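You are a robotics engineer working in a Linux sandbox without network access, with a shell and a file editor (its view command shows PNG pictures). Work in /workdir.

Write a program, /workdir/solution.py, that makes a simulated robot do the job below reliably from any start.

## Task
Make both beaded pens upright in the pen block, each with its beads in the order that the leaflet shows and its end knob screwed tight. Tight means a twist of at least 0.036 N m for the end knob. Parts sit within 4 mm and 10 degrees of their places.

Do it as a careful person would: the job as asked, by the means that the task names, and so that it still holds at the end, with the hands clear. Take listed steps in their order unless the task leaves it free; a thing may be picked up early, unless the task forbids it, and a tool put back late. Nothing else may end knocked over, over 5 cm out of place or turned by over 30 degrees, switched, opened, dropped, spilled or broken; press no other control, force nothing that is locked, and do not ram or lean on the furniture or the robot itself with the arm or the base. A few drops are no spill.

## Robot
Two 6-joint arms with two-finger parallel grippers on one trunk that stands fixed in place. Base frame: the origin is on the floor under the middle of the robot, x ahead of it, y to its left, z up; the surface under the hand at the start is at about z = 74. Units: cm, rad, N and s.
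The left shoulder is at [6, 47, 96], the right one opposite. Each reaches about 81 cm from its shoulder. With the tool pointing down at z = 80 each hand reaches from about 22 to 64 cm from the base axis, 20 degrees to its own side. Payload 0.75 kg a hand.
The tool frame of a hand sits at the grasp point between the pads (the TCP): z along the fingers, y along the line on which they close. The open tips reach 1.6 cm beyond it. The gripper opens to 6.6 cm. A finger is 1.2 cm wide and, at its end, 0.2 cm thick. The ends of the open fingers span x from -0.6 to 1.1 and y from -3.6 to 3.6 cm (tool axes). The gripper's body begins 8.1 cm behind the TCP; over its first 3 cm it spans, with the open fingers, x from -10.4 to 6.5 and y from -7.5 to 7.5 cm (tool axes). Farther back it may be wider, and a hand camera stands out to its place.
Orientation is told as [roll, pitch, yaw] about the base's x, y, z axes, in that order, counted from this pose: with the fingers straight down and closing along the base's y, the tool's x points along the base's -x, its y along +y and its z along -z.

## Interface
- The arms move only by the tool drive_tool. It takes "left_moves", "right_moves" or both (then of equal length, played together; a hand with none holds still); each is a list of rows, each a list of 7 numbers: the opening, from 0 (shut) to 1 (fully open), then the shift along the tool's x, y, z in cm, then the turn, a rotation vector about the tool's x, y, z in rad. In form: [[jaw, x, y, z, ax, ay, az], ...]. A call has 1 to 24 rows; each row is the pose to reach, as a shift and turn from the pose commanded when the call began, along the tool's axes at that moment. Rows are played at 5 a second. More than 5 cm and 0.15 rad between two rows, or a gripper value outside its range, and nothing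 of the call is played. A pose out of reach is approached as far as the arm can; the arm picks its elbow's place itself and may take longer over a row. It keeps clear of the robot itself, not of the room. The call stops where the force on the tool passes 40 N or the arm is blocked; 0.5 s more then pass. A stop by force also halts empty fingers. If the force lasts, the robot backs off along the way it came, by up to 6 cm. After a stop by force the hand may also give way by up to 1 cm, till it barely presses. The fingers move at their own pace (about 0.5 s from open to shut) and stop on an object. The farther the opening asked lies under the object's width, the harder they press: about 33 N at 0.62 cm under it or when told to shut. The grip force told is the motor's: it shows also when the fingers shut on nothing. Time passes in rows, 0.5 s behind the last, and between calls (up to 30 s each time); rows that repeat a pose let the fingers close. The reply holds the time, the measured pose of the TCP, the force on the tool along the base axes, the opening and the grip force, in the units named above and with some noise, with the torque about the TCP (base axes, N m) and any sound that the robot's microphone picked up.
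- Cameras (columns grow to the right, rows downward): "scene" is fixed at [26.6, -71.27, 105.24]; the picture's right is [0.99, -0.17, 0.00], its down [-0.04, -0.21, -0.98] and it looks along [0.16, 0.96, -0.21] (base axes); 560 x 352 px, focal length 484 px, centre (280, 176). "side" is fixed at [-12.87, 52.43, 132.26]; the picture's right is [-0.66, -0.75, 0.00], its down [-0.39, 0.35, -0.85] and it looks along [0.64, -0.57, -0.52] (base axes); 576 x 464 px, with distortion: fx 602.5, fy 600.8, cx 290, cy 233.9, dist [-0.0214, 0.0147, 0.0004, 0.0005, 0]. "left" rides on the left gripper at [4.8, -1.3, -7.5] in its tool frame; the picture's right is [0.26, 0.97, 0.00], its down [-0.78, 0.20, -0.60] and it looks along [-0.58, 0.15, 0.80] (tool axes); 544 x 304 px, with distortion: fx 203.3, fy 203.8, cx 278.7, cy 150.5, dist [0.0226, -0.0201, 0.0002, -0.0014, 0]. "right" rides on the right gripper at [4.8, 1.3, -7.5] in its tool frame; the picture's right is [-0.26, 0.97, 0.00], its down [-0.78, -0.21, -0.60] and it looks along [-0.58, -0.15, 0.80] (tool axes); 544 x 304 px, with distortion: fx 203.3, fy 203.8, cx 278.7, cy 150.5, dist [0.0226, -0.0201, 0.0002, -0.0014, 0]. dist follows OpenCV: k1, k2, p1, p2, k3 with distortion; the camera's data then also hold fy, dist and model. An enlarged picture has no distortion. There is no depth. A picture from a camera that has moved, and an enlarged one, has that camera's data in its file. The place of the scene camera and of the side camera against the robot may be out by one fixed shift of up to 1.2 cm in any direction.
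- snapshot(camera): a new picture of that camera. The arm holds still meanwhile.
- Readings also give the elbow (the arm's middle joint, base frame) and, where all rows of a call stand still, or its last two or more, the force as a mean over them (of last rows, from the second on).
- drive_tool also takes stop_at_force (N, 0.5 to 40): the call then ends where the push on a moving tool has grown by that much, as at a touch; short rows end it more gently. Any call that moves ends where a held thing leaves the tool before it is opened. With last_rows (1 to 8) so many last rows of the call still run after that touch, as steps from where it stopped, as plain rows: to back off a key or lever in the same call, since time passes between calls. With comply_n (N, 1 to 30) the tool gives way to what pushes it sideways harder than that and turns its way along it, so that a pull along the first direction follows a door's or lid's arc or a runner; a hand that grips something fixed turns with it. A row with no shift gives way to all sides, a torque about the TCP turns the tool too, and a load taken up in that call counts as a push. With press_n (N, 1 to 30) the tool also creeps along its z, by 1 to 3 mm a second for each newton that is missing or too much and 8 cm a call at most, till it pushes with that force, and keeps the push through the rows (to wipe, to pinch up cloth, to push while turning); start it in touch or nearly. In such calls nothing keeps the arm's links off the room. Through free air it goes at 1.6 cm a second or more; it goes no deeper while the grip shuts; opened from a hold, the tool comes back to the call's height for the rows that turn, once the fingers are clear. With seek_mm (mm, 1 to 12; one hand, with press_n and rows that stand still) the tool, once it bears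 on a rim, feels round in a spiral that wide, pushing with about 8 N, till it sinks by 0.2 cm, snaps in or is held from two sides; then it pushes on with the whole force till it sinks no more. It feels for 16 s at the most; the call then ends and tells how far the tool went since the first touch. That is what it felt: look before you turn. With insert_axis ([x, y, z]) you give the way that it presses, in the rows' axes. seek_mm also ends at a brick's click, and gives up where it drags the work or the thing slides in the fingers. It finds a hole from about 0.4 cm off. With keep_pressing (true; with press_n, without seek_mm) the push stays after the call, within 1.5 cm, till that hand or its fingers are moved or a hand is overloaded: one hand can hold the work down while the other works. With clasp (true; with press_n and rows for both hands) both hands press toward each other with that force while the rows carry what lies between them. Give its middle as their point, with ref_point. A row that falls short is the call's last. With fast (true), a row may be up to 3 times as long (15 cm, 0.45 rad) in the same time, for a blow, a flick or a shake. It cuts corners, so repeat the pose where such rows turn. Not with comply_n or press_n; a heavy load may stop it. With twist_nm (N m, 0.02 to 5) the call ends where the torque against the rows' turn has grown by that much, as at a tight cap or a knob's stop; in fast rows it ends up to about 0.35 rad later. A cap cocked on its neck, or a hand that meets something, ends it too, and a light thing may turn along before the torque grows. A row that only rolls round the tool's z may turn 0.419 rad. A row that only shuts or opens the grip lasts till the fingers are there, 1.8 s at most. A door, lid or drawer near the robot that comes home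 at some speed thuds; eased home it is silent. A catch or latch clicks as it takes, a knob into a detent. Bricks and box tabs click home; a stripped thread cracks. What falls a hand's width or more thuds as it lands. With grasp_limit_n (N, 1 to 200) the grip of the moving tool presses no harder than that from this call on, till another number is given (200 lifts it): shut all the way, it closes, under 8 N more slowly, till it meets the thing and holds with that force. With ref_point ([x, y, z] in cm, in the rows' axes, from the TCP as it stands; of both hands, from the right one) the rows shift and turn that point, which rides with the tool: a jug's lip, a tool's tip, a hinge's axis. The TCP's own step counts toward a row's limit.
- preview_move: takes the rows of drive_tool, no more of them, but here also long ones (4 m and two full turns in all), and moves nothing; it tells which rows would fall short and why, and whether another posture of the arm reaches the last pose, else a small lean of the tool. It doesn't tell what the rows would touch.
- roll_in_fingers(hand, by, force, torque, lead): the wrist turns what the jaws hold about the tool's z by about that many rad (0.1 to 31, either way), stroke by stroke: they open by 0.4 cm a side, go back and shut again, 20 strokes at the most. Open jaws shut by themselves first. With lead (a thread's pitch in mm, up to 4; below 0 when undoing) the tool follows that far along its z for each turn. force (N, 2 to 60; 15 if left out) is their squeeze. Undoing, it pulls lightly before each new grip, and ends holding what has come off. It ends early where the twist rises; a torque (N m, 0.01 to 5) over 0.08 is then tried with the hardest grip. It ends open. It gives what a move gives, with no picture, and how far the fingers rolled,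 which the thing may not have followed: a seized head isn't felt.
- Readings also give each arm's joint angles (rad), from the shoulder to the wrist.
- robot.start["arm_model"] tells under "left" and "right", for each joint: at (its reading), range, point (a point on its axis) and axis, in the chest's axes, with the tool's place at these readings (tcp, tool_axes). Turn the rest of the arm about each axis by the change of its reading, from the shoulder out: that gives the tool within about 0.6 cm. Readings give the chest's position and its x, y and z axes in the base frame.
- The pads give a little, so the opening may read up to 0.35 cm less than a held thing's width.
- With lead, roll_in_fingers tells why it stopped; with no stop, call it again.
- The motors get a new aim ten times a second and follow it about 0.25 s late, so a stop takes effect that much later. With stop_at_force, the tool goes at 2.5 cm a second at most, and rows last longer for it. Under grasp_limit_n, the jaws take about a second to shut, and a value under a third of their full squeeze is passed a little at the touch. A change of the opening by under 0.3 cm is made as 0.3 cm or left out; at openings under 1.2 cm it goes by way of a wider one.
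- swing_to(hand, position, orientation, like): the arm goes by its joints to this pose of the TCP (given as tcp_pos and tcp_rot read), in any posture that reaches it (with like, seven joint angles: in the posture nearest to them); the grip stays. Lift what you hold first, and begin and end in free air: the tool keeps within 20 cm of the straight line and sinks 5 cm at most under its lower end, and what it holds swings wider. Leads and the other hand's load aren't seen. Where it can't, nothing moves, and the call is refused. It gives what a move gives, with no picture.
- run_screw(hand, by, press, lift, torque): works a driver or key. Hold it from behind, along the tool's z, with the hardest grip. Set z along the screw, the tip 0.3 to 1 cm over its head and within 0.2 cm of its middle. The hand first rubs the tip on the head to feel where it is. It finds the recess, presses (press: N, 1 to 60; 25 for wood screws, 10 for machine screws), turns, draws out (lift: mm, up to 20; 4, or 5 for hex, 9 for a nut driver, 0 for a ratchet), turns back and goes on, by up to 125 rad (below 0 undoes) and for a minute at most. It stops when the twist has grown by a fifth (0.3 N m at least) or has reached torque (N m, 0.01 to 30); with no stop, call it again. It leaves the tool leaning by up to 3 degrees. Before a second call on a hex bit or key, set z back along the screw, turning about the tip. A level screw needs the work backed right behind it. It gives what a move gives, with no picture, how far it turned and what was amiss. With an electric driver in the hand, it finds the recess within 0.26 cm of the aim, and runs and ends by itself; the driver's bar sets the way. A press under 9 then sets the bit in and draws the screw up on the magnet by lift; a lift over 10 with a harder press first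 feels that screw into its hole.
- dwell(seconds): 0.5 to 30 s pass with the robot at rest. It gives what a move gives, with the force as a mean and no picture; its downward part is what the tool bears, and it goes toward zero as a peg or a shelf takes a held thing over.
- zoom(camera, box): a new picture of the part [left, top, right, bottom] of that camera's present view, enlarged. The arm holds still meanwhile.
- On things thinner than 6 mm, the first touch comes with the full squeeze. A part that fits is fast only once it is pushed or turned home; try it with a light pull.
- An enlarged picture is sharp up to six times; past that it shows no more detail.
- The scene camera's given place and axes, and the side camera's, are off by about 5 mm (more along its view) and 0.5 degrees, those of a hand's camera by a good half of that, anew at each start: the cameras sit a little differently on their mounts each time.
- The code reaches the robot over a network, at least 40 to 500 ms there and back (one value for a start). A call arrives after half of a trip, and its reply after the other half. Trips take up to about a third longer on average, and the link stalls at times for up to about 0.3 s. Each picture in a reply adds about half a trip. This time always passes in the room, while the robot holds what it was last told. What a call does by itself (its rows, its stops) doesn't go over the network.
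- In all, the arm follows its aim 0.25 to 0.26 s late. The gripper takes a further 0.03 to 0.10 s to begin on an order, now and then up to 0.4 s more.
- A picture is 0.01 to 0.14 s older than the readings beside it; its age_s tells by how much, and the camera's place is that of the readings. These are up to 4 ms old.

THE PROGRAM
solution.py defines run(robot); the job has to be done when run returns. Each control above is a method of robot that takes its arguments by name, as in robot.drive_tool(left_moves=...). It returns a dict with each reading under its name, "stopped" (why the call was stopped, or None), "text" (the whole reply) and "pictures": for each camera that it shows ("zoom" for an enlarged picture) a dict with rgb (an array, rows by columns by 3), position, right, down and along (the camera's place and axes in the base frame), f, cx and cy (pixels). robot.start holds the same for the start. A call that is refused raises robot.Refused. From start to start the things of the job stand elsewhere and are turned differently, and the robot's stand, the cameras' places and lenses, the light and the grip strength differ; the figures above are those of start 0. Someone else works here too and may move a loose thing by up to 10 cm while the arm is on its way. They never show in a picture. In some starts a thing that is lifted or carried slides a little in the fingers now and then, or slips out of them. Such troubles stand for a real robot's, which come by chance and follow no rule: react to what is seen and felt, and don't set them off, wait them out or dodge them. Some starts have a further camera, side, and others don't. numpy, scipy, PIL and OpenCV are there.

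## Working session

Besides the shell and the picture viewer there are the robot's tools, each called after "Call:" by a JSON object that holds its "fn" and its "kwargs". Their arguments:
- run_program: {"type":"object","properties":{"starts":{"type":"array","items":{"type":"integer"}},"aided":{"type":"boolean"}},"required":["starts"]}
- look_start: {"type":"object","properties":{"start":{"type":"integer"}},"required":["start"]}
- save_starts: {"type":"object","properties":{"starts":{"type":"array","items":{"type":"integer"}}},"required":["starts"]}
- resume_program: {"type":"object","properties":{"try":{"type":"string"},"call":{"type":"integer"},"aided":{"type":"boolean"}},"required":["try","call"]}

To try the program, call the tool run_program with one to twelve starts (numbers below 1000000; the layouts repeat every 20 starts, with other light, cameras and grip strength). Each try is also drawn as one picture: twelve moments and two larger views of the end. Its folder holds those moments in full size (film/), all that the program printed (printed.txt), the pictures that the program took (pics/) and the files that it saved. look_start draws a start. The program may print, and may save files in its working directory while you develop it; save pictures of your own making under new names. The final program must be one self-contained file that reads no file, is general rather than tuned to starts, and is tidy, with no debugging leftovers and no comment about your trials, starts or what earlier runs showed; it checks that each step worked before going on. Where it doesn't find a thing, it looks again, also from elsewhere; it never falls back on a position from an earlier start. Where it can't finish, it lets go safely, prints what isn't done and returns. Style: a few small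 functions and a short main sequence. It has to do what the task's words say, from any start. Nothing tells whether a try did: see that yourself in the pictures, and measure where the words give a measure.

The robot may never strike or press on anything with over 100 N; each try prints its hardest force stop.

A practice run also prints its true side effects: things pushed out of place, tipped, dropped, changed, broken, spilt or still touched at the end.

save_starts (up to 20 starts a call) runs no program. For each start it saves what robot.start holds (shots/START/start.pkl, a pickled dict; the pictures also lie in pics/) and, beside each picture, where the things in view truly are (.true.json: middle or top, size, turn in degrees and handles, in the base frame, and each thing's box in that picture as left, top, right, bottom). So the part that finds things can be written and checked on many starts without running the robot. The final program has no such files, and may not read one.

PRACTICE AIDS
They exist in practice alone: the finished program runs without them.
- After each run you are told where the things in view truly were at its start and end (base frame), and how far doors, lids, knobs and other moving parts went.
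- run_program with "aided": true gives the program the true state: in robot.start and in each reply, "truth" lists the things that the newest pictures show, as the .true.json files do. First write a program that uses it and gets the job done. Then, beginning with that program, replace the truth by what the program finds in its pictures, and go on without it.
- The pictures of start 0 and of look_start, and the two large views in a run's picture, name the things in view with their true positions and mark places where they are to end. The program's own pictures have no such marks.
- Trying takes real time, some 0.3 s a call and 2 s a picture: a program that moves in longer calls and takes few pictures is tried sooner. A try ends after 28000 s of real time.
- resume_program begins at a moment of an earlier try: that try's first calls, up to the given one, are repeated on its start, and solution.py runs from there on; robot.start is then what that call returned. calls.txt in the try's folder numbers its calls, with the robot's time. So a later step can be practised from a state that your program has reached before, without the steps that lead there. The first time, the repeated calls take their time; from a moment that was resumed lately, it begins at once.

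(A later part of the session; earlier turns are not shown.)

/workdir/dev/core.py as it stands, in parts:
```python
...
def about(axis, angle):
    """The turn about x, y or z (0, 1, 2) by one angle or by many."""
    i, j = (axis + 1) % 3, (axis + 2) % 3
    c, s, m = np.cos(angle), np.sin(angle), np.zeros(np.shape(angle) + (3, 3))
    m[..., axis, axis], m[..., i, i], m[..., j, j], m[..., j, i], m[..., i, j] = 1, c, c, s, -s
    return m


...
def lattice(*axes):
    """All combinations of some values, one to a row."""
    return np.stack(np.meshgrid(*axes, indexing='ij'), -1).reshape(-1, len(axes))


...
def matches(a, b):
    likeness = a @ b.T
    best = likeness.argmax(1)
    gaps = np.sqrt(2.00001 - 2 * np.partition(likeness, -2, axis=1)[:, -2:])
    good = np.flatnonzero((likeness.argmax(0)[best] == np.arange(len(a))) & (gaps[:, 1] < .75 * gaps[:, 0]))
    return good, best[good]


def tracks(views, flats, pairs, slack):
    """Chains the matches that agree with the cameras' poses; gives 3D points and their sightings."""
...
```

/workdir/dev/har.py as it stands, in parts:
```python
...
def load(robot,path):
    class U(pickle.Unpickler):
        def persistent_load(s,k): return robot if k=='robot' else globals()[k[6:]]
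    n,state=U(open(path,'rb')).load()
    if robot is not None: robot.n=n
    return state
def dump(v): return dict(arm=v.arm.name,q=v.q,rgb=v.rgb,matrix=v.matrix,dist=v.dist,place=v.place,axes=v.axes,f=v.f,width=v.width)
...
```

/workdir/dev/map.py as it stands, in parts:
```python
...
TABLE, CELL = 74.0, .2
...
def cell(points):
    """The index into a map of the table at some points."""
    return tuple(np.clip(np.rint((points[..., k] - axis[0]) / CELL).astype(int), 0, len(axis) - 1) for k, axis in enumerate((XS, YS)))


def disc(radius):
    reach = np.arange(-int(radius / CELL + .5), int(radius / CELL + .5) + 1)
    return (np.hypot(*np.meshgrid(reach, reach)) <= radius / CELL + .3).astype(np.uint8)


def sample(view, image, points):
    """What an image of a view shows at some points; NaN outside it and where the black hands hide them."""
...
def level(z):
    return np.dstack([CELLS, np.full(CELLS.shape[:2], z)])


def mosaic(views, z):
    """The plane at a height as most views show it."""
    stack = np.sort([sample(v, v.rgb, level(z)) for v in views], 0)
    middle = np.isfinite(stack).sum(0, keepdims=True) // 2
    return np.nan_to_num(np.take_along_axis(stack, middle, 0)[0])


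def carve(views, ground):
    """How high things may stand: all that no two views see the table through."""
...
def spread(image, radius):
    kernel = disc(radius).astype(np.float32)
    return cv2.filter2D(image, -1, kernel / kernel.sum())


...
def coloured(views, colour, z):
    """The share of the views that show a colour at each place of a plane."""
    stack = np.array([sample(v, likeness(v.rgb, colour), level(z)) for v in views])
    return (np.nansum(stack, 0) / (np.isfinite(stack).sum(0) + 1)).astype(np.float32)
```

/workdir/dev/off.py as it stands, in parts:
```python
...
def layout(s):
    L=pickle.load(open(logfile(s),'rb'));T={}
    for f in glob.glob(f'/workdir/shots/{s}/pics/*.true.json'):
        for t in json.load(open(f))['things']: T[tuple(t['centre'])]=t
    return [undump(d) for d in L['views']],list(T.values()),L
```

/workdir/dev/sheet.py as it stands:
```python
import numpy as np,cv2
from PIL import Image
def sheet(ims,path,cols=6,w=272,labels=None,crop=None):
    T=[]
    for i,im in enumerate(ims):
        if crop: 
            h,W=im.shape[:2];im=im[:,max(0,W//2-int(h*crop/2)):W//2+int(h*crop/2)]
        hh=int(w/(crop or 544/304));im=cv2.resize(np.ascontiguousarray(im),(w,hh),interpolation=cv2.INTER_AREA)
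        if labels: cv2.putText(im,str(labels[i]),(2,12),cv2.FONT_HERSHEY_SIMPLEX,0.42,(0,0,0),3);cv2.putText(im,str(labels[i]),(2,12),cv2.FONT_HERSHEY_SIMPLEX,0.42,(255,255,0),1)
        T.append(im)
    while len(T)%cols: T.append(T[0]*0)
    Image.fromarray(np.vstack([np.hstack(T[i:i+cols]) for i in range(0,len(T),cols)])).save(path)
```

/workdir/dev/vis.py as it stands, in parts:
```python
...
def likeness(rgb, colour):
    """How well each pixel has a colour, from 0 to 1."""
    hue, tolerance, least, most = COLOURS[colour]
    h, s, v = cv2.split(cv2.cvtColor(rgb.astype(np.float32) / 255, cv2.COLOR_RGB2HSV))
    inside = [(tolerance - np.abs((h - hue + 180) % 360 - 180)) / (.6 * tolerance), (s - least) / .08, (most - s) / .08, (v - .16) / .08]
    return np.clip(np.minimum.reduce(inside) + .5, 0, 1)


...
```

```bash
cd /workdir; cat dev/vis.py; echo -------; cat dev/map.py; echo -------; cat /tmp/d.py
```

```text
# ---------------------------------------------------------------- parts and how they look

# hue, its tolerance, least and most saturation
COLOURS = {'purple': (283, 25, .27, 1.1), 'white': (35, 28, .03, .3), 'green': (105, 20, .38, 1.1), 'red': (2, 9, .56, 1.1),
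           'yellow': (48, 10, .55, 1.1), 'blue': (214, 16, .33, 1.1), 'orange': (26, 8, .63, 1.1), 'pink': (-14, 14, .22, .57),
           'gold': (39, 13, .63, 1.1), 'teal': (170, 20, .35, 1.1), 'chrome': (20, 42, -.1, .33), 'wood': (20, 16, .3, .75)}


def likeness(rgb, colour):
    """How well each pixel has a colour, from 0 to 1."""
    hue, tolerance, least, most = COLOURS[colour]
    h, s, v = cv2.split(cv2.cvtColor(rgb.astype(np.float32) / 255, cv2.COLOR_RGB2HSV))
    inside = [(tolerance - np.abs((h - hue + 180) % 360 - 180)) / (.6 * tolerance), (s - least) / .08, (most - s) / .08, (v - .16) / .08]
    return np.clip(np.minimum.reduce(inside) + .5, 0, 1)


def lathe(profile, sides=24):
    """The corners of a body of revolution about z, from its (radius, height) pairs."""
    angles = np.arange(sides) * 2 * np.pi / sides
    return np.array([(r * np.cos(a), r * np.sin(a), z) for r, z in profile for a in angles], np.float32)


def outlines(corners, count=56):
    """Points and outward normals spread along the convex hulls of many sets of pixels."""
    angles = np.arange(40, dtype=np.float32) * np.float32(np.pi / 20) + np.float32(.03)
    extreme = (np.stack([np.cos(angles), np.sin(angles)], 1) @ corners.transpose(0, 2, 1)).argmax(2)
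    rows = np.arange(len(corners))[:, None]
    hull = corners[rows, extreme]
    sides = np.roll(hull, -1, 1) - hull
    lengths = np.sqrt((sides ** 2).sum(2)) + 1e-5
    ends = lengths.cumsum(1) / lengths.sum(1, keepdims=True)
    marks = (np.arange(count) + .5) / count
    side = np.searchsorted((ends + rows).ravel(), marks + rows) - 40 * rows
    along = sides[rows, side] / lengths[rows, side, None]
    back = (ends[rows, side] - marks) * lengths.sum(1, keepdims=True)
    return hull[rows, side] + sides[rows, side] - along * back[..., None], along[..., ::-1] * [1, -1]


def rate(views, part, centres, axes, blur):
    """How well a part's outlines, at each of many poses, lie on edges of the right colours."""
    total = np.zeros(len(centres))
    for view in views:
        for corners, colour, weight, face in part:
            middle = centres.mean(0) + axes[0] @ corners.mean(0)
            step = max(blur * view.f / norm(middle - view.place), 1.3)
            pixels = view.project(centres[:, None] + corners @ axes.transpose(0, 2, 1))
            points, normals = outlines(pixels.reshape(len(centres), -1, 2).astype(np.float32))
            layers = view.layers(colour, step)
            inner, outer = (cv2.remap(layers, (points + side * step * normals).astype(np.float32), None, cv2.INTER_LINEAR,
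                                      borderMode=cv2.BORDER_REPLICATE) for side in (-1, 1))
            change = inner - outer
            contrast = np.sqrt((change[..., :3] ** 2).sum(2))
            if colour == 'dark':
                score = np.tanh(-2 * change[..., :3].mean(2))
            else:
                score = (contrast / (contrast + .25) + min(blur / .04, 1) * change[..., 3]) / 2 * (np.minimum(inner, outer)[..., :3].max(2) > BLACK)
            facing = np.clip(4 * face * (axes[:, :, 2] * unit(view.place - centres)).sum(1) - .6, 0, 1) if face else 1
            total += weight * facing * score.mean(1)
    return total / len(views)


def fit(views, part, centre, axes, shift, swing):
    """Moves a part from a guess onto its outlines in the views; gives its centre, axes and score.

    shift (cm) and swing (rad) tell how far off the guess may be, along and about its own axes.
    """
    random = np.random.default_rng(0)
    spread = np.r_[np.ones(3) * shift, np.ones(3) * swing]
    mean, root = np.zeros(6), np.eye(6)
    for blur in np.repeat(np.geomspace(max(np.max(shift) / 2, .04), .01, 6), 3):
        tries = mean + random.standard_normal((160, 6)) @ root
        centres = centre + (tries[:, :3] * spread[:3]) @ axes.T
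        turned = axes @ Rotation.from_rotvec(tries[:, 3:] * spread[3:]).as_matrix()
        scores = rate(views, part, centres, turned, blur) - .004 * (tries ** 2).sum(1)
        best = tries[np.argsort(-scores)[:20]]
        root = np.linalg.cholesky(.75 * (best - mean).T @ (best - mean) / len(best) + .25 * root.T @ root).T
        mean = best.mean(0)
    centre, axes = centre + axes @ (mean[:3] * spread[:3]), axes @ turn(mean[3:] * spread[3:])
    return centre, axes, rate(views, part, centre[None], axes[None], .03)[0]


BLACK = np.log(45)


def ball(radius, height):
    angles = np.linspace(-1, 1, 9) * np.arcsin(height / 2 / radius)
    return lathe(zip(radius * np.cos(angles), radius * np.sin(angles)), 18)


def bead(body, colour, depth):
    """Pieces of a part: corners, colour, weight, and the end of the axis from which alone it shows."""
    return [(body, colour, 1, 0)] + [(lathe([(.175, face * depth)], 12), 'dark', .5, face) for face in (1, -1)]


def pen(colour):
    return [(lathe([(.56, -6.85), (.56, -.1)], 16), colour, 1, 0), (lathe([(.56, -6.85), (.56, -5.8)], 16), colour, .5, 0),
            (lathe([(.56, -1.1), (.56, -.1)], 16), colour, .5, 0)]


FACETED = lathe([(.52, -.745), (.97, -.355), (.97, .355), (.52, .745)], 6)
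SPACER = lathe([(.59, -.5), (.715, -.365), (.715, .365), (.59, .5)], 16)
KNOB = [(lathe([(.632, -.64), (.632, .44), (.413, .7)], 12), None, 1, 0), (lathe([(.632, .44), (.413, .7)], 12), 'chrome', 1, 0),
        (lathe([(.413, .7)], 12), None, .5, 1)]
HOLE = [(lathe([(.65, 0)]), 'dark', 1, 0)]
ROD = [(lathe([(.15, -length), (.15, -.2), (.065, 0)], 12), None, 1, 0) for length in (2.5, .45)] + [(lathe([(.065, 0)], 12), None, .6, 1)]
BEADS = {c: bead(ball(.8, 1.43), c, .6) for c in ('purple', 'red', 'blue', 'pink')}
BEADS.update({c: bead(ball(1.05, 1.93), c, .875) for c in ('white', 'orange')})
BEADS.update({c: bead(FACETED, c, .655) for c in ('green', 'yellow')})
BEADS['gold'] = bead(SPACER, 'gold', .43) + [(lathe([(.59, .5)], 16), None, .5, 1)]
BEADS['knob'] = KNOB
HALF = dict(purple=.715, red=.715, blue=.715, pink=.715, white=.965, orange=.965, green=.745, yellow=.745, gold=.5, knob=.68)
-------


# ---------------------------------------------------------------- the table from above

TABLE, CELL = 74.0, .2
XS, YS = np.arange(16, 84, CELL), np.arange(-56, 56, CELL)
CELLS = lattice(XS, YS).reshape(len(XS), len(YS), 2)


def cell(points):
    """The index into a map of the table at some points."""
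    return tuple(np.clip(np.rint((points[..., k] - axis[0]) / CELL).astype(int), 0, len(axis) - 1) for k, axis in enumerate((XS, YS)))


def disc(radius):
    reach = np.arange(-int(radius / CELL + .5), int(radius / CELL + .5) + 1)
    return (np.hypot(*np.meshgrid(reach, reach)) <= radius / CELL + .3).astype(np.uint8)


def sample(view, image, points):
    """What an image of a view shows at some points; NaN outside it and where the black hands hide them."""
    hands = cv2.morphologyEx((view.rgb.max(2) < 70).astype(np.uint8), cv2.MORPH_OPEN, np.ones((15, 15)), borderValue=0)
    image = image.astype(np.float32)
    image[cv2.dilate(hands, np.ones((9, 9))) > 0] = np.nan
    pixels = view.project(points).reshape(*points.shape[:2], 2).astype(np.float32)
    return cv2.remap(image, pixels, None, cv2.INTER_LINEAR, borderValue=(np.nan,) * 4)


def level(z):
    return np.dstack([CELLS, np.full(CELLS.shape[:2], z)])


def mosaic(views, z):
    """The plane at a height as most views show it."""
    stack = np.sort([sample(v, v.rgb, level(z)) for v in views], 0)
    middle = np.isfinite(stack).sum(0, keepdims=True) // 2
    return np.nan_to_num(np.take_along_axis(stack, middle, 0)[0])


def carve(views, ground):
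    """How high things may stand: all that no two views see the table through."""
    coarse, heights = CELLS[::3, ::3], np.arange(TABLE + .6, TABLE + 22, .7)
    points = np.concatenate([np.dstack([coarse, np.full(coarse.shape[:2], z)]) for z in heights])
    clear, seen = np.zeros((2, *points.shape[:2]))
    for view in views:
        change = np.log(sample(view, view.rgb, level(TABLE)) + 10) - np.log(ground + 10)
        change = np.abs(change - np.nanmedian(change[::4, ::4], (0, 1))).max(2)
        change = cv2.dilate(np.nan_to_num(change, nan=-1), np.ones((3, 3)))
        drop = (view.place[2] - TABLE) / np.maximum(view.place[2] - points[..., 2:], 1e-3)
        feet = (view.place[:2] + (points[..., :2] - view.place[:2]) * drop - CELLS[0, 0]) / CELL
        behind = cv2.remap(change, feet[..., ::-1].astype(np.float32), None, cv2.INTER_NEAREST, borderValue=-1)
        seen += behind >= 0
        clear += (behind >= 0) & (behind < .13)
    solid = ((seen >= 3) & (clear < np.maximum(2, .2 * seen))).reshape(len(heights), *coarse.shape[:2])
    top = TABLE + .7 * np.cumprod(solid, 0).sum(0)
    return cv2.resize(top, None, fx=3, fy=3, interpolation=cv2.INTER_NEAREST)[1:len(XS) + 1, 1:len(YS) + 1]


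def spread(image, radius):
    kernel = disc(radius).astype(np.float32)
    return cv2.filter2D(image, -1, kernel / kernel.sum())


def surround(image, inner, outer):
    a, b = disc(inner).sum(), disc(outer).sum()
    return (b * spread(image, outer) - a * spread(image, inner)) / (b - a)


def peaks(score, z, count):
    """The best local maxima of a map, as points at a height with their scores."""
    found = np.argwhere((score >= cv2.dilate(score, disc(1.0))) & (score > 0))
    return sorted(((score[i, j], np.array([XS[i], YS[j], z])) for i, j in found), key=lambda p: -p[0])[:count]


def coloured(views, colour, z):
    """The share of the views that show a colour at each place of a plane."""
    stack = np.array([sample(v, likeness(v.rgb, colour), level(z)) for v in views])
    return (np.nansum(stack, 0) / (np.isfinite(stack).sum(0) + 1)).astype(np.float32)
-------
import os;os.environ['PARTS']='core vis map'
exec(open('/workdir/dev/off.py').read())
KIND=dict(purple='round',green='facet',red='round',blue='round',pink='round',orange='large',yellow='facet',gold='space',white='large',chrome='end k')
R=dict(round=.8,large=1.05,facet=.9,space=.7);R['end k']=.55
for s in map(int,sys.argv[1:]):
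    V,T,L=layout(s);t0=time.time();row=[];off=None;D3=[];free=np.ones(CELLS.shape[:2],np.float32)
    yaws=np.arange(0,np.pi,np.pi/36)
    def best(f,m):
        S=np.array([f(m,y) for y in yaws]);M=S.max(0);pk=peaks(M,2);return [(M[ij],CELLS[ij],yaws[S[:,ij[0],ij[1]].argmax()]) for ij in pk]
    B=best(blocks,coloured(V,'white',77.7));t=[t for t in T if t['name']=='pen block'][0]
    off=B[0][1]-t['centre'][:2];row.append(f'blk {B[0][0]:.2f}:{B[1][0]:.2f} {off} {(np.degrees(B[0][2])-t["yaw"]+90)%180-90:.0f}')
    loc=(CELLS-B[0][1])@about(2,B[0][2])[:2,:2];free[(np.abs(loc)<[7.5,3.8]).all(2)]=0
    for c,t in zip(('teal','pink'),sorted([t for t in T if t['name']=='pen blank'],key=lambda t:t['centre'][1])):
        B=best(bars,coloured(V,c,76.2));y=np.radians(t['yaw']+90);u=np.array([np.cos(y),np.sin(y)])
        row.append(f'{c} {B[0][0]:.2f}:{B[1][0] if len(B)>1 else 0:.2f} {norm(B[0][1]-off-t["centre"][:2]-3.5*u):.1f}')
        loc=(CELLS-off-t['centre'][:2])@about(2,y)[:2,:2];free[(np.abs(loc)<[9,1.3]).all(2)]=0
    wood=coloured(V,'wood',74.9)
    for c,k in KIND.items():
        r=R[k];C=[]
        for z in (74.9,75.9) if c!='chrome' else (75.2,):
            m=coloured(V,c.replace('chrome','white'),z);sc=blobs(m,r)
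            w=stencil(wood,2.2,0,lambda u,v:[np.abs(np.hypot(u,v)-r-.7)<.3],lambda u,v:[])
            sc+=dict(white=-.4,chrome=-.4,gold=.2).get(c,0)*w;sc*=free
            C+=[(sc[ij],np.r_[CELLS[ij],z]) for ij in peaks(sc,20)]
        C.sort(key=lambda p:-p[0]);D=[]
        for v,p in C:
            if all(norm(p[:2]-q[:2])>1.3 for q in [d[1] for d in D]): D.append((v,p))
        P=np.array([t['centre'] for t in T if t['name'][:5]==k])
        ok=[norm(P[:,:2]+off[:2]-p[:2],axis=1).min()<1.0 for v,p in D];n=2 if c in('gold','chrome') else 1
        good=[i for i in range(len(D)) if ok[i]][:n];bad=[i for i in range(len(D)) if not ok[i]]
        for i in good: free[norm(CELLS-D[i][1][:2],axis=2)<1.4]=0
        f=D[bad[0]] if bad else (0,np.zeros(3))
        if c in('white','chrome') or good!=list(range(n)): row.append(f"{c[:3]} {'/'.join('%d'%(100*D[i][0]) for i in good)}:{100*f[0]:.0f}"+('' if good==list(range(n)) else f' RANK{good}{[D[i][1][:2].round().tolist() for i in bad[:3]]}'))
    print(s,' '.join(row),round(time.time()-t0),flush=True)
```

```bash
cd /workdir; cat dev/har.py; echo -------; cat dev/off.py; echo -------; cat dev/x1.py; echo ------; cat dev/mk.sh; cat dev/py
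```

```text
import pickle, time, sys
np.set_printoptions(precision=2,suppress=True,linewidth=200)
class Rec:
    def __init__(s,r,n=0): s.r,s.n,s.start,s.Refused=r,n,r.start,r.Refused
    def __getattr__(s,k):
        f=getattr(s.r,k)
        def g(**kw):
            s.n+=1;return f(**kw)
        return g
class Pk(pickle.Pickler):
    def persistent_id(s,o):
        if isinstance(o,Rec): return 'robot'
        if isinstance(o,type) and globals().get(o.__name__) is o and o.__module__==__name__: return 'class '+o.__name__
def save(robot,name,state):
    with open(f'ck_{name}.pkl','wb') as f: Pk(f,2).dump((robot.n,state))
    print('CHECKPOINT',name,'call',robot.n)
def load(robot,path):
    class U(pickle.Unpickler):
        def persistent_load(s,k): return robot if k=='robot' else globals()[k[6:]]
    n,state=U(open(path,'rb')).load()
    if robot is not None: robot.n=n
    return state
def dump(v): return dict(arm=v.arm.name,q=v.q,rgb=v.rgb,matrix=v.matrix,dist=v.dist,place=v.place,axes=v.axes,f=v.f,width=v.width)
def draw(v,part,c,R,im=None,col=(0,0,255)):
    im=v.rgb.copy() if im is None else im
    for corners,colour,w,face in part:
        if face and face*R[:,2]@unit(v.place-c)<.15: continue
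        pts,_=outlines(v.project(c+corners@R.T).astype(np.float32)[None])
        for x in pts[0]: cv2.circle(im,tuple(np.clip(x*16,-1e6,1e6).astype(int).tolist()),14,col,-1,cv2.LINE_AA,4)
    return im
SHOWN=[]
def show(views,part=(),c=None,R=None,label=''):
    for v in views:
        im=cv2.resize(draw(v,part,c,R) if len(part) else v.rgb,(544,304));cv2.putText(im,f'{len(SHOWN)} {label}',(3,16),0,.55,(255,255,0),1);SHOWN.append(im)
def flush(cols=4):
    for k in range(0,len(SHOWN),20):
        T=[cv2.resize(i,(408,228),interpolation=cv2.INTER_AREA) for i in SHOWN[k:k+20]]
        while len(T)%cols: T.append(T[0]*0)
        cv2.imwrite(f'sheet{k//20}.jpg',np.vstack([np.hstack(T[i:i+cols]) for i in range(0,len(T),cols)])[...,::-1])
def truth(robot,cams=('scene',)):
    T={}
    for c in cams:
        for t in robot.snapshot(camera=c)['truth']: T[tuple(t['centre'])]=t
    return list(T.values())
-------
import sys,pickle,glob,time,os
for _f in os.environ.get('PARTS','core vis').split():
    if os.path.exists(f'/workdir/dev/{_f}.py'): exec(compile(open(f'/workdir/dev/{_f}.py').read(),_f,'exec'))
from sheet import *
np.set_printoptions(precision=2,suppress=True,linewidth=200)
class Fake: pass
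def undump(d):
    v=View.__new__(View);v.__dict__.update(d);v.cache={};return v
def draw(v,part,c,R,im=None,col=(255,0,255)):
    im=v.rgb.copy() if im is None else im
    for corners,colour,w,face in part:
        if face and face*R[:,2]@unit(v.place-c)<.15: continue
        p=v.project(c+corners@R.T).astype(np.float32)
        pts,_=outlines(p[None]);
        for x in pts[0]: cv2.circle(im,tuple(np.clip(x*16,-1e6,1e6).astype(int).tolist()),16,col,-1,cv2.LINE_AA,4)
    return im
def groups(f):
    L=pickle.load(open(f,'rb'));G={}
    for t,d in L['close']: G.setdefault(tuple(t['centre']),(t,[]))[1].append(undump(d))
    return list(G.values())
import json,warnings;warnings.simplefilter('ignore')
def logfile(s): return [f for f in sorted(glob.glob(f'/workdir/runs/*_start{s}/log.pkl')) if f.split('/')[3][:3] in('008','009','027','028')][-1]
def layout(s):
    L=pickle.load(open(logfile(s),'rb'));T={}
    for f in glob.glob(f'/workdir/shots/{s}/pics/*.true.json'):
        for t in json.load(open(f))['things']: T[tuple(t['centre'])]=t
    return [undump(d) for d in L['views']],list(T.values()),L
-------

# x, y (toward the arm's own side), z, heading (toward the other side), lean
LOOKOUTS = [(30, 16, 104, .0, .0), (30, 22, 98, -.7, .1), (40, 22, 104, -.3, -.15), (45, 20, 93, .3, .55), (42, 14, 104, 1.3, .0),
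            (42, 6, 92, .9, .5), (36, 2, 100, .1, .25), (34, -4, 94, .7, .6), (28, 0, 104, .9, .1), (27, 6, 92, -.2, .3),
            (27, 14, 90, .8, .75), (24, 14, 102, .4, -.1)]
def park(arm):
    s=arm.signs[0]
    arm.follow([arm.joints_for(np.array([24,-s*36,104.]),attitude(0.3*s,0))])
def survey(arms):
    views=[]
    for a in arms: park(a)
    for a in arms:
        s=a.signs[0]
        for x,y,z,h,l in LOOKOUTS:
            q=a.joints_for(np.array([x,-s*y,z],float),attitude(s*h,l))
            if q is None: print('skip',x,y,z); continue
            a.follow([q],rest=3);views.append(a.look())
        park(a)
    pts,m=calibrate(arms,views);print(len(pts),len(m),np.median(m))
    return views
def go(a,p,R,rest=0,flip=1,pace=4.):
    q=a.joints_for(np.array(p,float),R,flip);assert q is not None,(p,R)
    a.follow([q],pace,rest=rest)
def settle(a,p,R,n=3,tag=''):
    E=[]
    for k in range(n):
        go(a,p,R,rest=1,flip=np.sign(a.q[4]));E.append(a.pose()[0]-p)
        if norm(E[-1])<.05: break
    print(tag,'settle',*E,'rot',turn_of(R.T@a.pose()[1])*57.3)
def observe(a,c,poses,radius=1.5):
    V=[]
    for h,l,back in poses:
        R=attitude(h,l);go(a,c-R[:,2]*back+[0,0,2],R,rest=3);V.append(a.look(c,radius))
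    return V
def info(a,tag=''):
    r=a.reply;n=a.name;print(tag,'t',r['time'],'pos',a.pose()[0],'F',r.get(n+'_mean force',r[n+'_ft_force']),'M',r[n+'_moment'],'w',a.width,r[n+'_grip_force'],{k:r[k] for k in r if 'sound' in k or 'heard' in k},r['stopped'])
def pick(a,name,c,lean,head=None,gx=.35,looks=(.6,-.4)):
    part=BEADS[name];h=a.heading(c) if head is None else head;a.jaw=4/6.6
    go(a,c+[0,0,22],attitude(h,lean))
    V=observe(a,c,[(a.heading(c)+d,lean+.1,7) for d in looks])
    c,R,sc=fit(V,part,c,np.eye(3),.5,[0,0,.5*(name in('green','yellow'))]);show(V,part,c,R,name);print(name,c,sc)
    if name in('green','yellow'):
        y=np.arctan2(R[1,0],R[0,0]);h=h+(y-h+np.pi/6)%(np.pi/3)-np.pi/6
    A=attitude(h,lean);g=c-A@[gx,0,1.25 if name!='knob' else 1.1]
    go(a,g+[0,0,4],A);a.glide(g,A,pace=.6);settle(a,g,A,2)
    a.grip(0,grasp_limit_n=15);info(a,'gripped')
    p,A1=a.pose();hc,hR=A1.T@(c-p),A1.T@R
    a.glide(g+[0,0,20],A,pace=2,rest=2);p,A1=a.pose();v=a.look(p+A1@hc,1.5);p,A1=a.pose(v.q)
    c,R,sc=fit([v],part,p+A1@hc,A1@hR,.15,[.03,.03,.1]);show([v],part,c,R,'held');print('held',hc,hR[:,2],A1.T@(c-p),A1.T@R[:,2],sc)
    return A1.T@(c-p),A1.T@R
def rod(a,top,lean=.7):
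    V=[];h=a.heading(top)
    for d in(.7,-.6):
        A=attitude(h+d,lean);go(a,top-A[:,2]*3+[0,0,3.5],A,rest=3);V.append(a.look(top,1.5))
    c,R,s=fit(V,ROD,top,np.eye(3),[.35,.35,.15],[.02,.02,0]);show(V,ROD,c,R,'rod');print('rod',c,R[:,2],s)
    return c

def tr(robot,*w):
    for t in truth(robot,('side',)):
        if any(x in t['name'] for x in w) and t['centre'][2]>75.85 and t['tilt']!=90: print('   ',t)
------
#!/bin/bash
cat "$@" > /workdir/solution.py
#!/bin/bash
cd /workdir; OMP_NUM_THREADS=1 PYTHONDONTWRITEBYTECODE=1 PYTHONPATH=$PYTHONPATH:/workdir:/workdir/dev exec python "$@"
```

```bash
cd /workdir; python - <<'EOF'
s=open('dev/vis.py').read()
s=s.replace("'white': (35, 28, .03, .3)","'white': (None, None, -.1, .3)").replace(" 'chrome': (20, 42, -.1, .33),","").replace("'chrome', 1, 0","'white', 1, 0")
s=s.replace("""    inside = [(tolerance - np.abs((h - hue + 180) % 360 - 180)) / (.6 * tolerance), (s - least) / .08, (most - s) / .08, (v - .16) / .08]
    return np.clip(np.minimum.reduce(inside) + .5, 0, 1)""","""    if hue is None:
        tone = np.minimum((.065 - np.abs(1 - rgb[..., ::2].sum(2) / (2.0 * rgb[..., 1] + 2))) / .04, (v - .35) / .1).astype(np.float32)
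    else:
        tone = (tolerance - np.abs((h - hue + 180) % 360 - 180)) / (.6 * tolerance)
    return np.clip(np.minimum.reduce([tone, (s - least) / .08, (most - s) / .08, (v - .16) / .08]) + .5, 0, 1)""")
open('dev/vis.py','w').write(s)
m=open('dev/map.py').read()
m=m[:m.index('def spread(')]+'''def coloured(views, colour, z):
    """The share of the views that show a colour at each place of a plane."""
    stack = np.array([sample(v, likeness(v.rgb, colour), level(z)) for v in views])
    return (np.nansum(stack, 0) / (np.isfinite(stack).sum(0) + .5)).astype(np.float32)


def stencil(image, reach, yaw, inside, outside):
    """At each place, the mean of a map in some regions around it less the mean in others."""
    steps = np.arange(-int(reach / CELL), int(reach / CELL) + 1) * CELL
    u, v = (lattice(steps, steps) @ about(2, yaw)[:2, :2]).T.reshape(2, len(steps), -1)
    kernel = sum(sign * np.mean([m / m.sum() for m in masks], 0) for sign, masks in ((1, inside(u, v)), (-1, outside(u, v))) if masks)
    return cv2.filter2D(image, -1, kernel.astype(np.float32))


def peaks(score, count):
    """The cells of the best local maxima of a map."""
    found = np.argwhere((score >= cv2.dilate(score, disc(1.0))) & (score > 0))
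    return sorted(map(tuple, found), key=lambda ij: -score[ij])[:count]


def blobs(image, radius):
    return stencil(image, 2.2, 0, lambda u, v: [np.hypot(u, v) < .85 * radius], lambda u, v: [np.abs(np.hypot(u, v) - radius - .7) < .3])


def bars(image, yaw):
    return stencil(image, 5, yaw, lambda u, v: [(np.abs(u) < 3.3) & (np.abs(v) < .45)],
                   lambda u, v: [np.abs(np.maximum(np.abs(u) - 3.3, np.abs(v) - .45) - .8) < .35])


def blocks(image, yaw):
    return stencil(image, 9.5, yaw, lambda u, v: [(np.abs(u) < 6.8) & (np.abs(v) < 3.1)],
                   lambda u, v: [np.abs(np.maximum(np.abs(u) - 7, np.abs(v) - 3.3) - 1) < .5, np.hypot(np.abs(u) - 4, v) < .5])
'''
open('dev/map.py','w').write(m)
EOF
(dev/py /tmp/d.py 0 1 2 3 4 5 6 7 8 9 > /tmp/d0.txt 2>&1 &) ; dev/py /tmp/d.py 10 11 12 13 14 15 16 17 18 19 > /tmp/d1.txt 2>&1; sleep 5; cat /tmp/d0.txt /tmp/d1.txt
```

```text
0 blk 0.61:0.36 [0.1 0.1] 1 teal 0.87:0.41 0.2 pink 0.87:0.38 0.2 whi 93:43 chr 66/61:34 13
1 blk 0.59:0.37 [-0.  -0.6] -1 teal 0.89:0.42 0.6 pink 0.92:0.39 0.7 whi 52:47 chr 69/69:42 12
2 blk 0.62:0.36 [ 0.5 -0.1] -2 teal 0.86:0.41 0.3 pink 0.93:0.37 0.1 whi 79:43 chr 66/58:35 12
3 blk 0.40:0.31 [-1.2  0. ] -1 teal 0.89:0.42 0.4 pink 0.77:0.40 0.4 whi 93:40 chr 75/69:35 12
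4 blk 0.54:0.35 [-0.2 -0.7] -1 teal 0.80:0.37 0.5 pink 0.83:0.39 0.4 whi 92:41 chr 59/52:33 12
5 blk 0.55:0.37 [-0.2  0. ] -1 teal 0.86:0.40 0.2 pink 0.65:0.20 0.3 whi 79:44 chr 82/63:38 12
6 blk 0.48:0.33 [0.1 0. ] 0 teal 0.88:0.40 0.4 pink 0.90:0.40 0.1 whi 71:44 chr 57/49:32 12
7 blk 0.63:0.39 [-0.6  0.1] -2 teal 0.87:0.40 0.5 pink 0.91:0.35 0.6 whi 85:41 chr 56/56:36 13
8 blk 0.78:0.47 [-0.   0.2] -1 teal 0.92:0.38 0.2 pink 0.93:0.34 0.2 whi 88:46 chr 62/60:38 12
9 blk 0.57:0.35 [0.2 0. ] -1 teal 0.76:0.42 0.2 pink 0.78:0.39 0.5 whi 88:43 chr 58/58:35 12
10 blk 0.60:0.36 [-0.6  0.1] 0 teal 0.90:0.40 0.5 pink 0.85:0.37 0.4 whi 80:42 chr 55/54:39 13
11 blk 0.51:0.34 [-0.6 -0.3] 1 teal 0.86:0.39 0.0 pink 0.85:0.40 0.2 whi 71:44 chr 58/32:43 RANK[0, 7][[56.0, -24.0], [35.0, -13.0], [64.0, -18.0]] 13
12 blk 0.72:0.44 [0.2 0.1] 2 teal 0.90:0.42 0.2 pink 0.71:0.27 0.2 whi 79:46 chr 71/63:51 13
13 blk 0.88:0.51 [-0.   0.6] -0 teal 0.89:0.42 0.5 pink 0.93:0.42 0.2 whi 87:47 chr 73/68:41 12
14 blk 0.66:0.42 [-0.1  0.4] 2 teal 0.87:0.40 0.1 pink 0.83:0.38 0.2 whi :44 RANK[][[64.0, -18.0], [64.0, 22.0], [18.0, -24.0]] chr 67/54:39 11
15 blk 0.56:0.39 [-0.1 -0.2] 1 teal 0.90:0.37 0.5 pink 0.91:0.35 0.3 whi 93:43 chr 73/68:33 12
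16 blk 0.60:0.38 [0.3 0.4] 1 teal 0.90:0.43 0.1 pink 0.80:0.37 0.2 whi 72:47 chr 75/56:41 12
17 blk 0.59:0.35 [-0.   0.1] 0 teal 0.90:0.43 0.2 pink 0.90:0.39 0.3 whi 76:42 chr 55/55:36 12
18 blk 0.63:0.38 [-0.2  0.1] 2 teal 0.83:0.43 0.3 pink 0.88:0.39 0.1 whi 76:45 chr 69/65:40 13
19 blk 0.73:0.44 [-0.6 -0.2] -1 teal 0.90:0.42 0.4 pink 0.92:0.38 0.3 whi 89:44 chr 70/68:36 12
```

```bash
cd /workdir; cat > /tmp/m.py <<'EOF'
import os;os.environ['PARTS']='core vis map'
exec(open('/workdir/dev/off.py').read())
ims=[]
for s in map(int,sys.argv[1:]):
    V,T,L=layout(s)
    M=mosaic(V,74.9).astype(np.uint8)
    for t in T:
        if t['name'][:5] in('large','end k'): print(s,t['name'],t['centre'],t.get('tilt'))
    M=np.ascontiguousarray(M[::-1,::-1][40:-30,80:-80]);M=cv2.resize(M,None,fx=2,fy=2,interpolation=cv2.INTER_CUBIC);cv2.putText(M,str(s),(3,20),0,.7,(255,255,0),2);ims.append(M)
while len(ims)%2: ims.append(ims[0]*0)
cv2.imwrite('v/m.jpg',np.vstack([np.hstack(ims[i:i+2]) for i in range(0,len(ims),2)])[...,::-1])
EOF
dev/py /tmp/m.py 14 11 1 3
```

```text
14 large bead [33.6, -25.2, 75.0] 66
14 large bead [60.1, 10.5, 75.0] 0
14 end knob [36.5, 13.0, 74.7] 0
14 end knob [52.8, 1.0, 74.7] 0
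11 large bead [61.4, -13.7, 75.0] 0
11 large bead [31.6, -14.2, 75.0] 0
11 end knob [57.6, 21.1, 74.7] 0
11 end knob [40.0, 1.6, 74.7] 0
1 large bead [62.0, -18.5, 75.0] 98
1 large bead [38.1, -7.5, 75.0] 0
1 end knob [30.8, -10.9, 74.7] 0
1 end knob [35.3, -1.7, 74.7] 0
3 large bead [35.5, -5.0, 75.0] 0
3 large bead [44.4, -23.7, 75.0] 127
3 end knob [45.5, 9.5, 74.7] 0
3 end knob [39.5, 11.6, 74.7] 0
```

View /workdir/v/m.jpg

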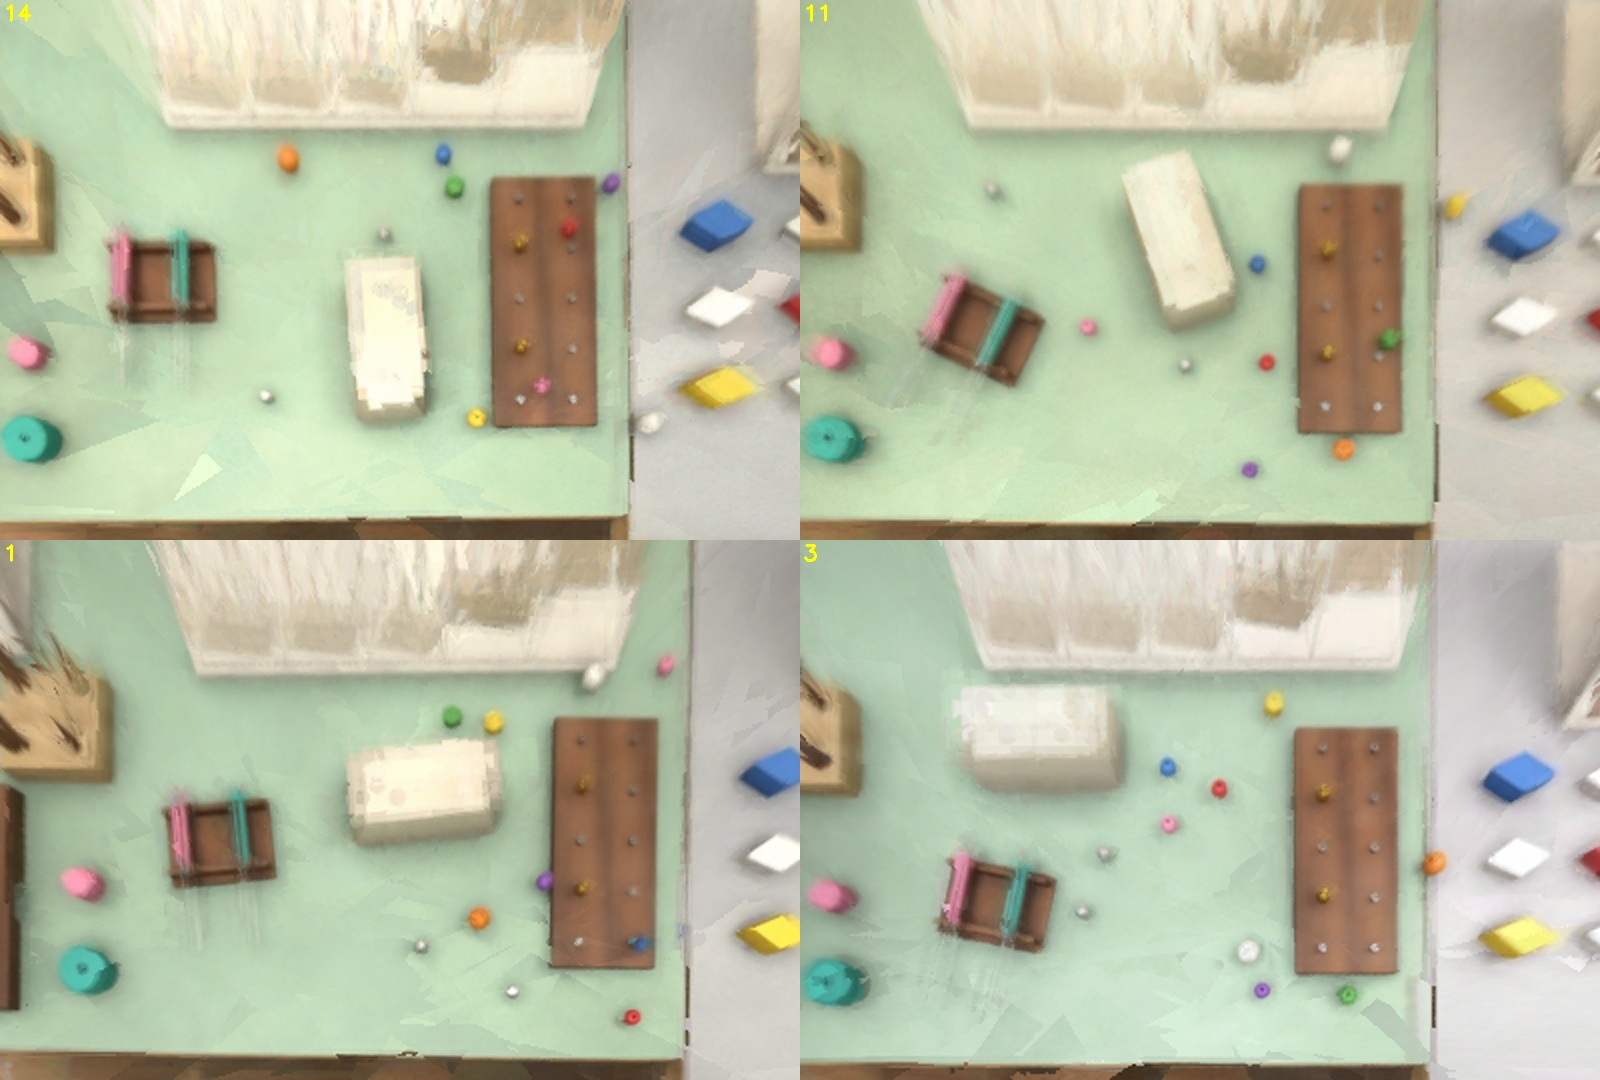

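```bash
cd /workdir; cat > /tmp/t.py <<'EOF'
import os;os.environ['PARTS']='core vis map'
exec(open('/workdir/dev/off.py').read())
from scipy.spatial import cKDTree
for s in map(int,sys.argv[1:]):
    V,T,L=layout(s)
    flats, marks = zip(*map(landmarks, V))
    pairs = {(i, j): matches(marks[i], marks[j]) for i, j in itertools.combinations(range(len(V)), 2)}
    P,S=tracks(V,flats,pairs,.005)
    G=mosaic(V,TABLE);C=carve(V,G);wood=coloured(V,'wood',74.9)
    pickle.dump((P,np.bincount(S[:,0*0+1].astype(int)),G,C,wood),open(f'/tmp/terr{s}.pkl','wb'))
    print(s,len(P),flush=True)
EOF
(dev/py /tmp/t.py 0 1 2 3 4 5 6 7 8 9 > /tmp/d0.txt 2>&1 &) ; dev/py /tmp/t.py 10 11 12 13 14 15 16 17 18 19 > /tmp/d1.txt 2>&1; sleep 4; cat /tmp/d0.txt /tmp/d1.txt | tr '\n' ';'
cat > /tmp/u.py <<'EOF'
import os;os.environ['PARTS']='core vis map'
exec(open('/workdir/dev/off.py').read())
V,T,L=layout(1)
for t in T: print(t['name'],t['centre'],t.get('size'),t.get('yaw'),t.get('tilt'))
EOF
dev/py /tmp/u.py
```

```text
0 839;1 814;2 751;3 682;4 642;5 692;6 681;7 814;8 779;9 859;10 861;11 844;12 694;13 838;14 745;15 898;16 741;17 857;18 752;19 798;pen block [49.6, -1.6, 75.9] [14.0, 6.6, 3.8] -84.0 0
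round bead [41.9, -14.0, 74.8] [1.7, 1.7, 1.4] 128.0 55
spacer bead [40.9, -17.4, 75.8] [1.5, 1.5, 1.0] -90.0 0
large bead [62.0, -18.5, 75.0] [2.2, 2.2, 1.9] -34.0 98
faceted bead [58.2, -4.6, 74.7] [1.7, 2.0, 1.5] 36.0 0
round bead [28.5, -23.0, 74.7] [1.7, 1.7, 1.4] -114.0 0
pen blank [42.1, 21.0, 76.2] [1.2, 1.2, 16.3] -84.0 90
faceted bead [57.6, -8.7, 74.7] [1.7, 2.0, 1.5] -86.0 0
round bead [35.5, -23.1, 76.0] [1.7, 1.7, 1.4] 95.0 5
large bead [38.1, -7.5, 75.0] [2.2, 2.2, 1.9] -3.0 0
spacer bead [50.9, -17.4, 75.8] [1.5, 1.5, 1.0] -90.0 0
round bead [63.7, -25.9, 74.7] [1.7, 1.7, 1.4] -79.0 0
pen blank [42.7, 15.5, 76.2] [1.2, 1.2, 16.3] -84.0 90
end knob [30.8, -10.9, 74.7] [1.3, 1.3, 1.4] -61.0 0
end knob [35.3, -1.7, 74.7] [1.3, 1.3, 1.4] 40.0 0
bead board [45.9, -20.0, 74.9] [10.4, 25.0, 1.9] -90.0 0
```

```bash
cd /workdir; cat > /tmp/u.py <<'EOF'
import os;os.environ['PARTS']='core vis map'
exec(open('/workdir/dev/off.py').read())
ims=[]
def col(H): return cv2.applyColorMap(np.clip(np.sqrt(np.maximum(H-74,0)/22)*255,0,255).astype(np.uint8),cv2.COLORMAP_TURBO)[...,::-1]
for s in map(int,sys.argv[1:]):
    P,n,G,C,wood=pickle.load(open(f'/tmp/terr{s}.pkl','rb'))
    A=G.astype(np.uint8).copy()
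    cs=col(P[:,2][:,None])[:,0]
    for p,c in zip(P,cs):
        i,j=cell(p)
        if p[2]>74.5: cv2.circle(A,(int(j),int(i)),2,c.tolist(),-1)
    ims.append(np.hstack([A[::-1,::-1],col(C)[::-1,::-1],np.dstack([wood*255]*3).astype(np.uint8)[::-1,::-1]]))
cv2.imwrite('v/m.jpg',np.vstack(ims)[...,::-1])
EOF
dev/py /tmp/u.py 1 11 14
```

```text
(no output)
```

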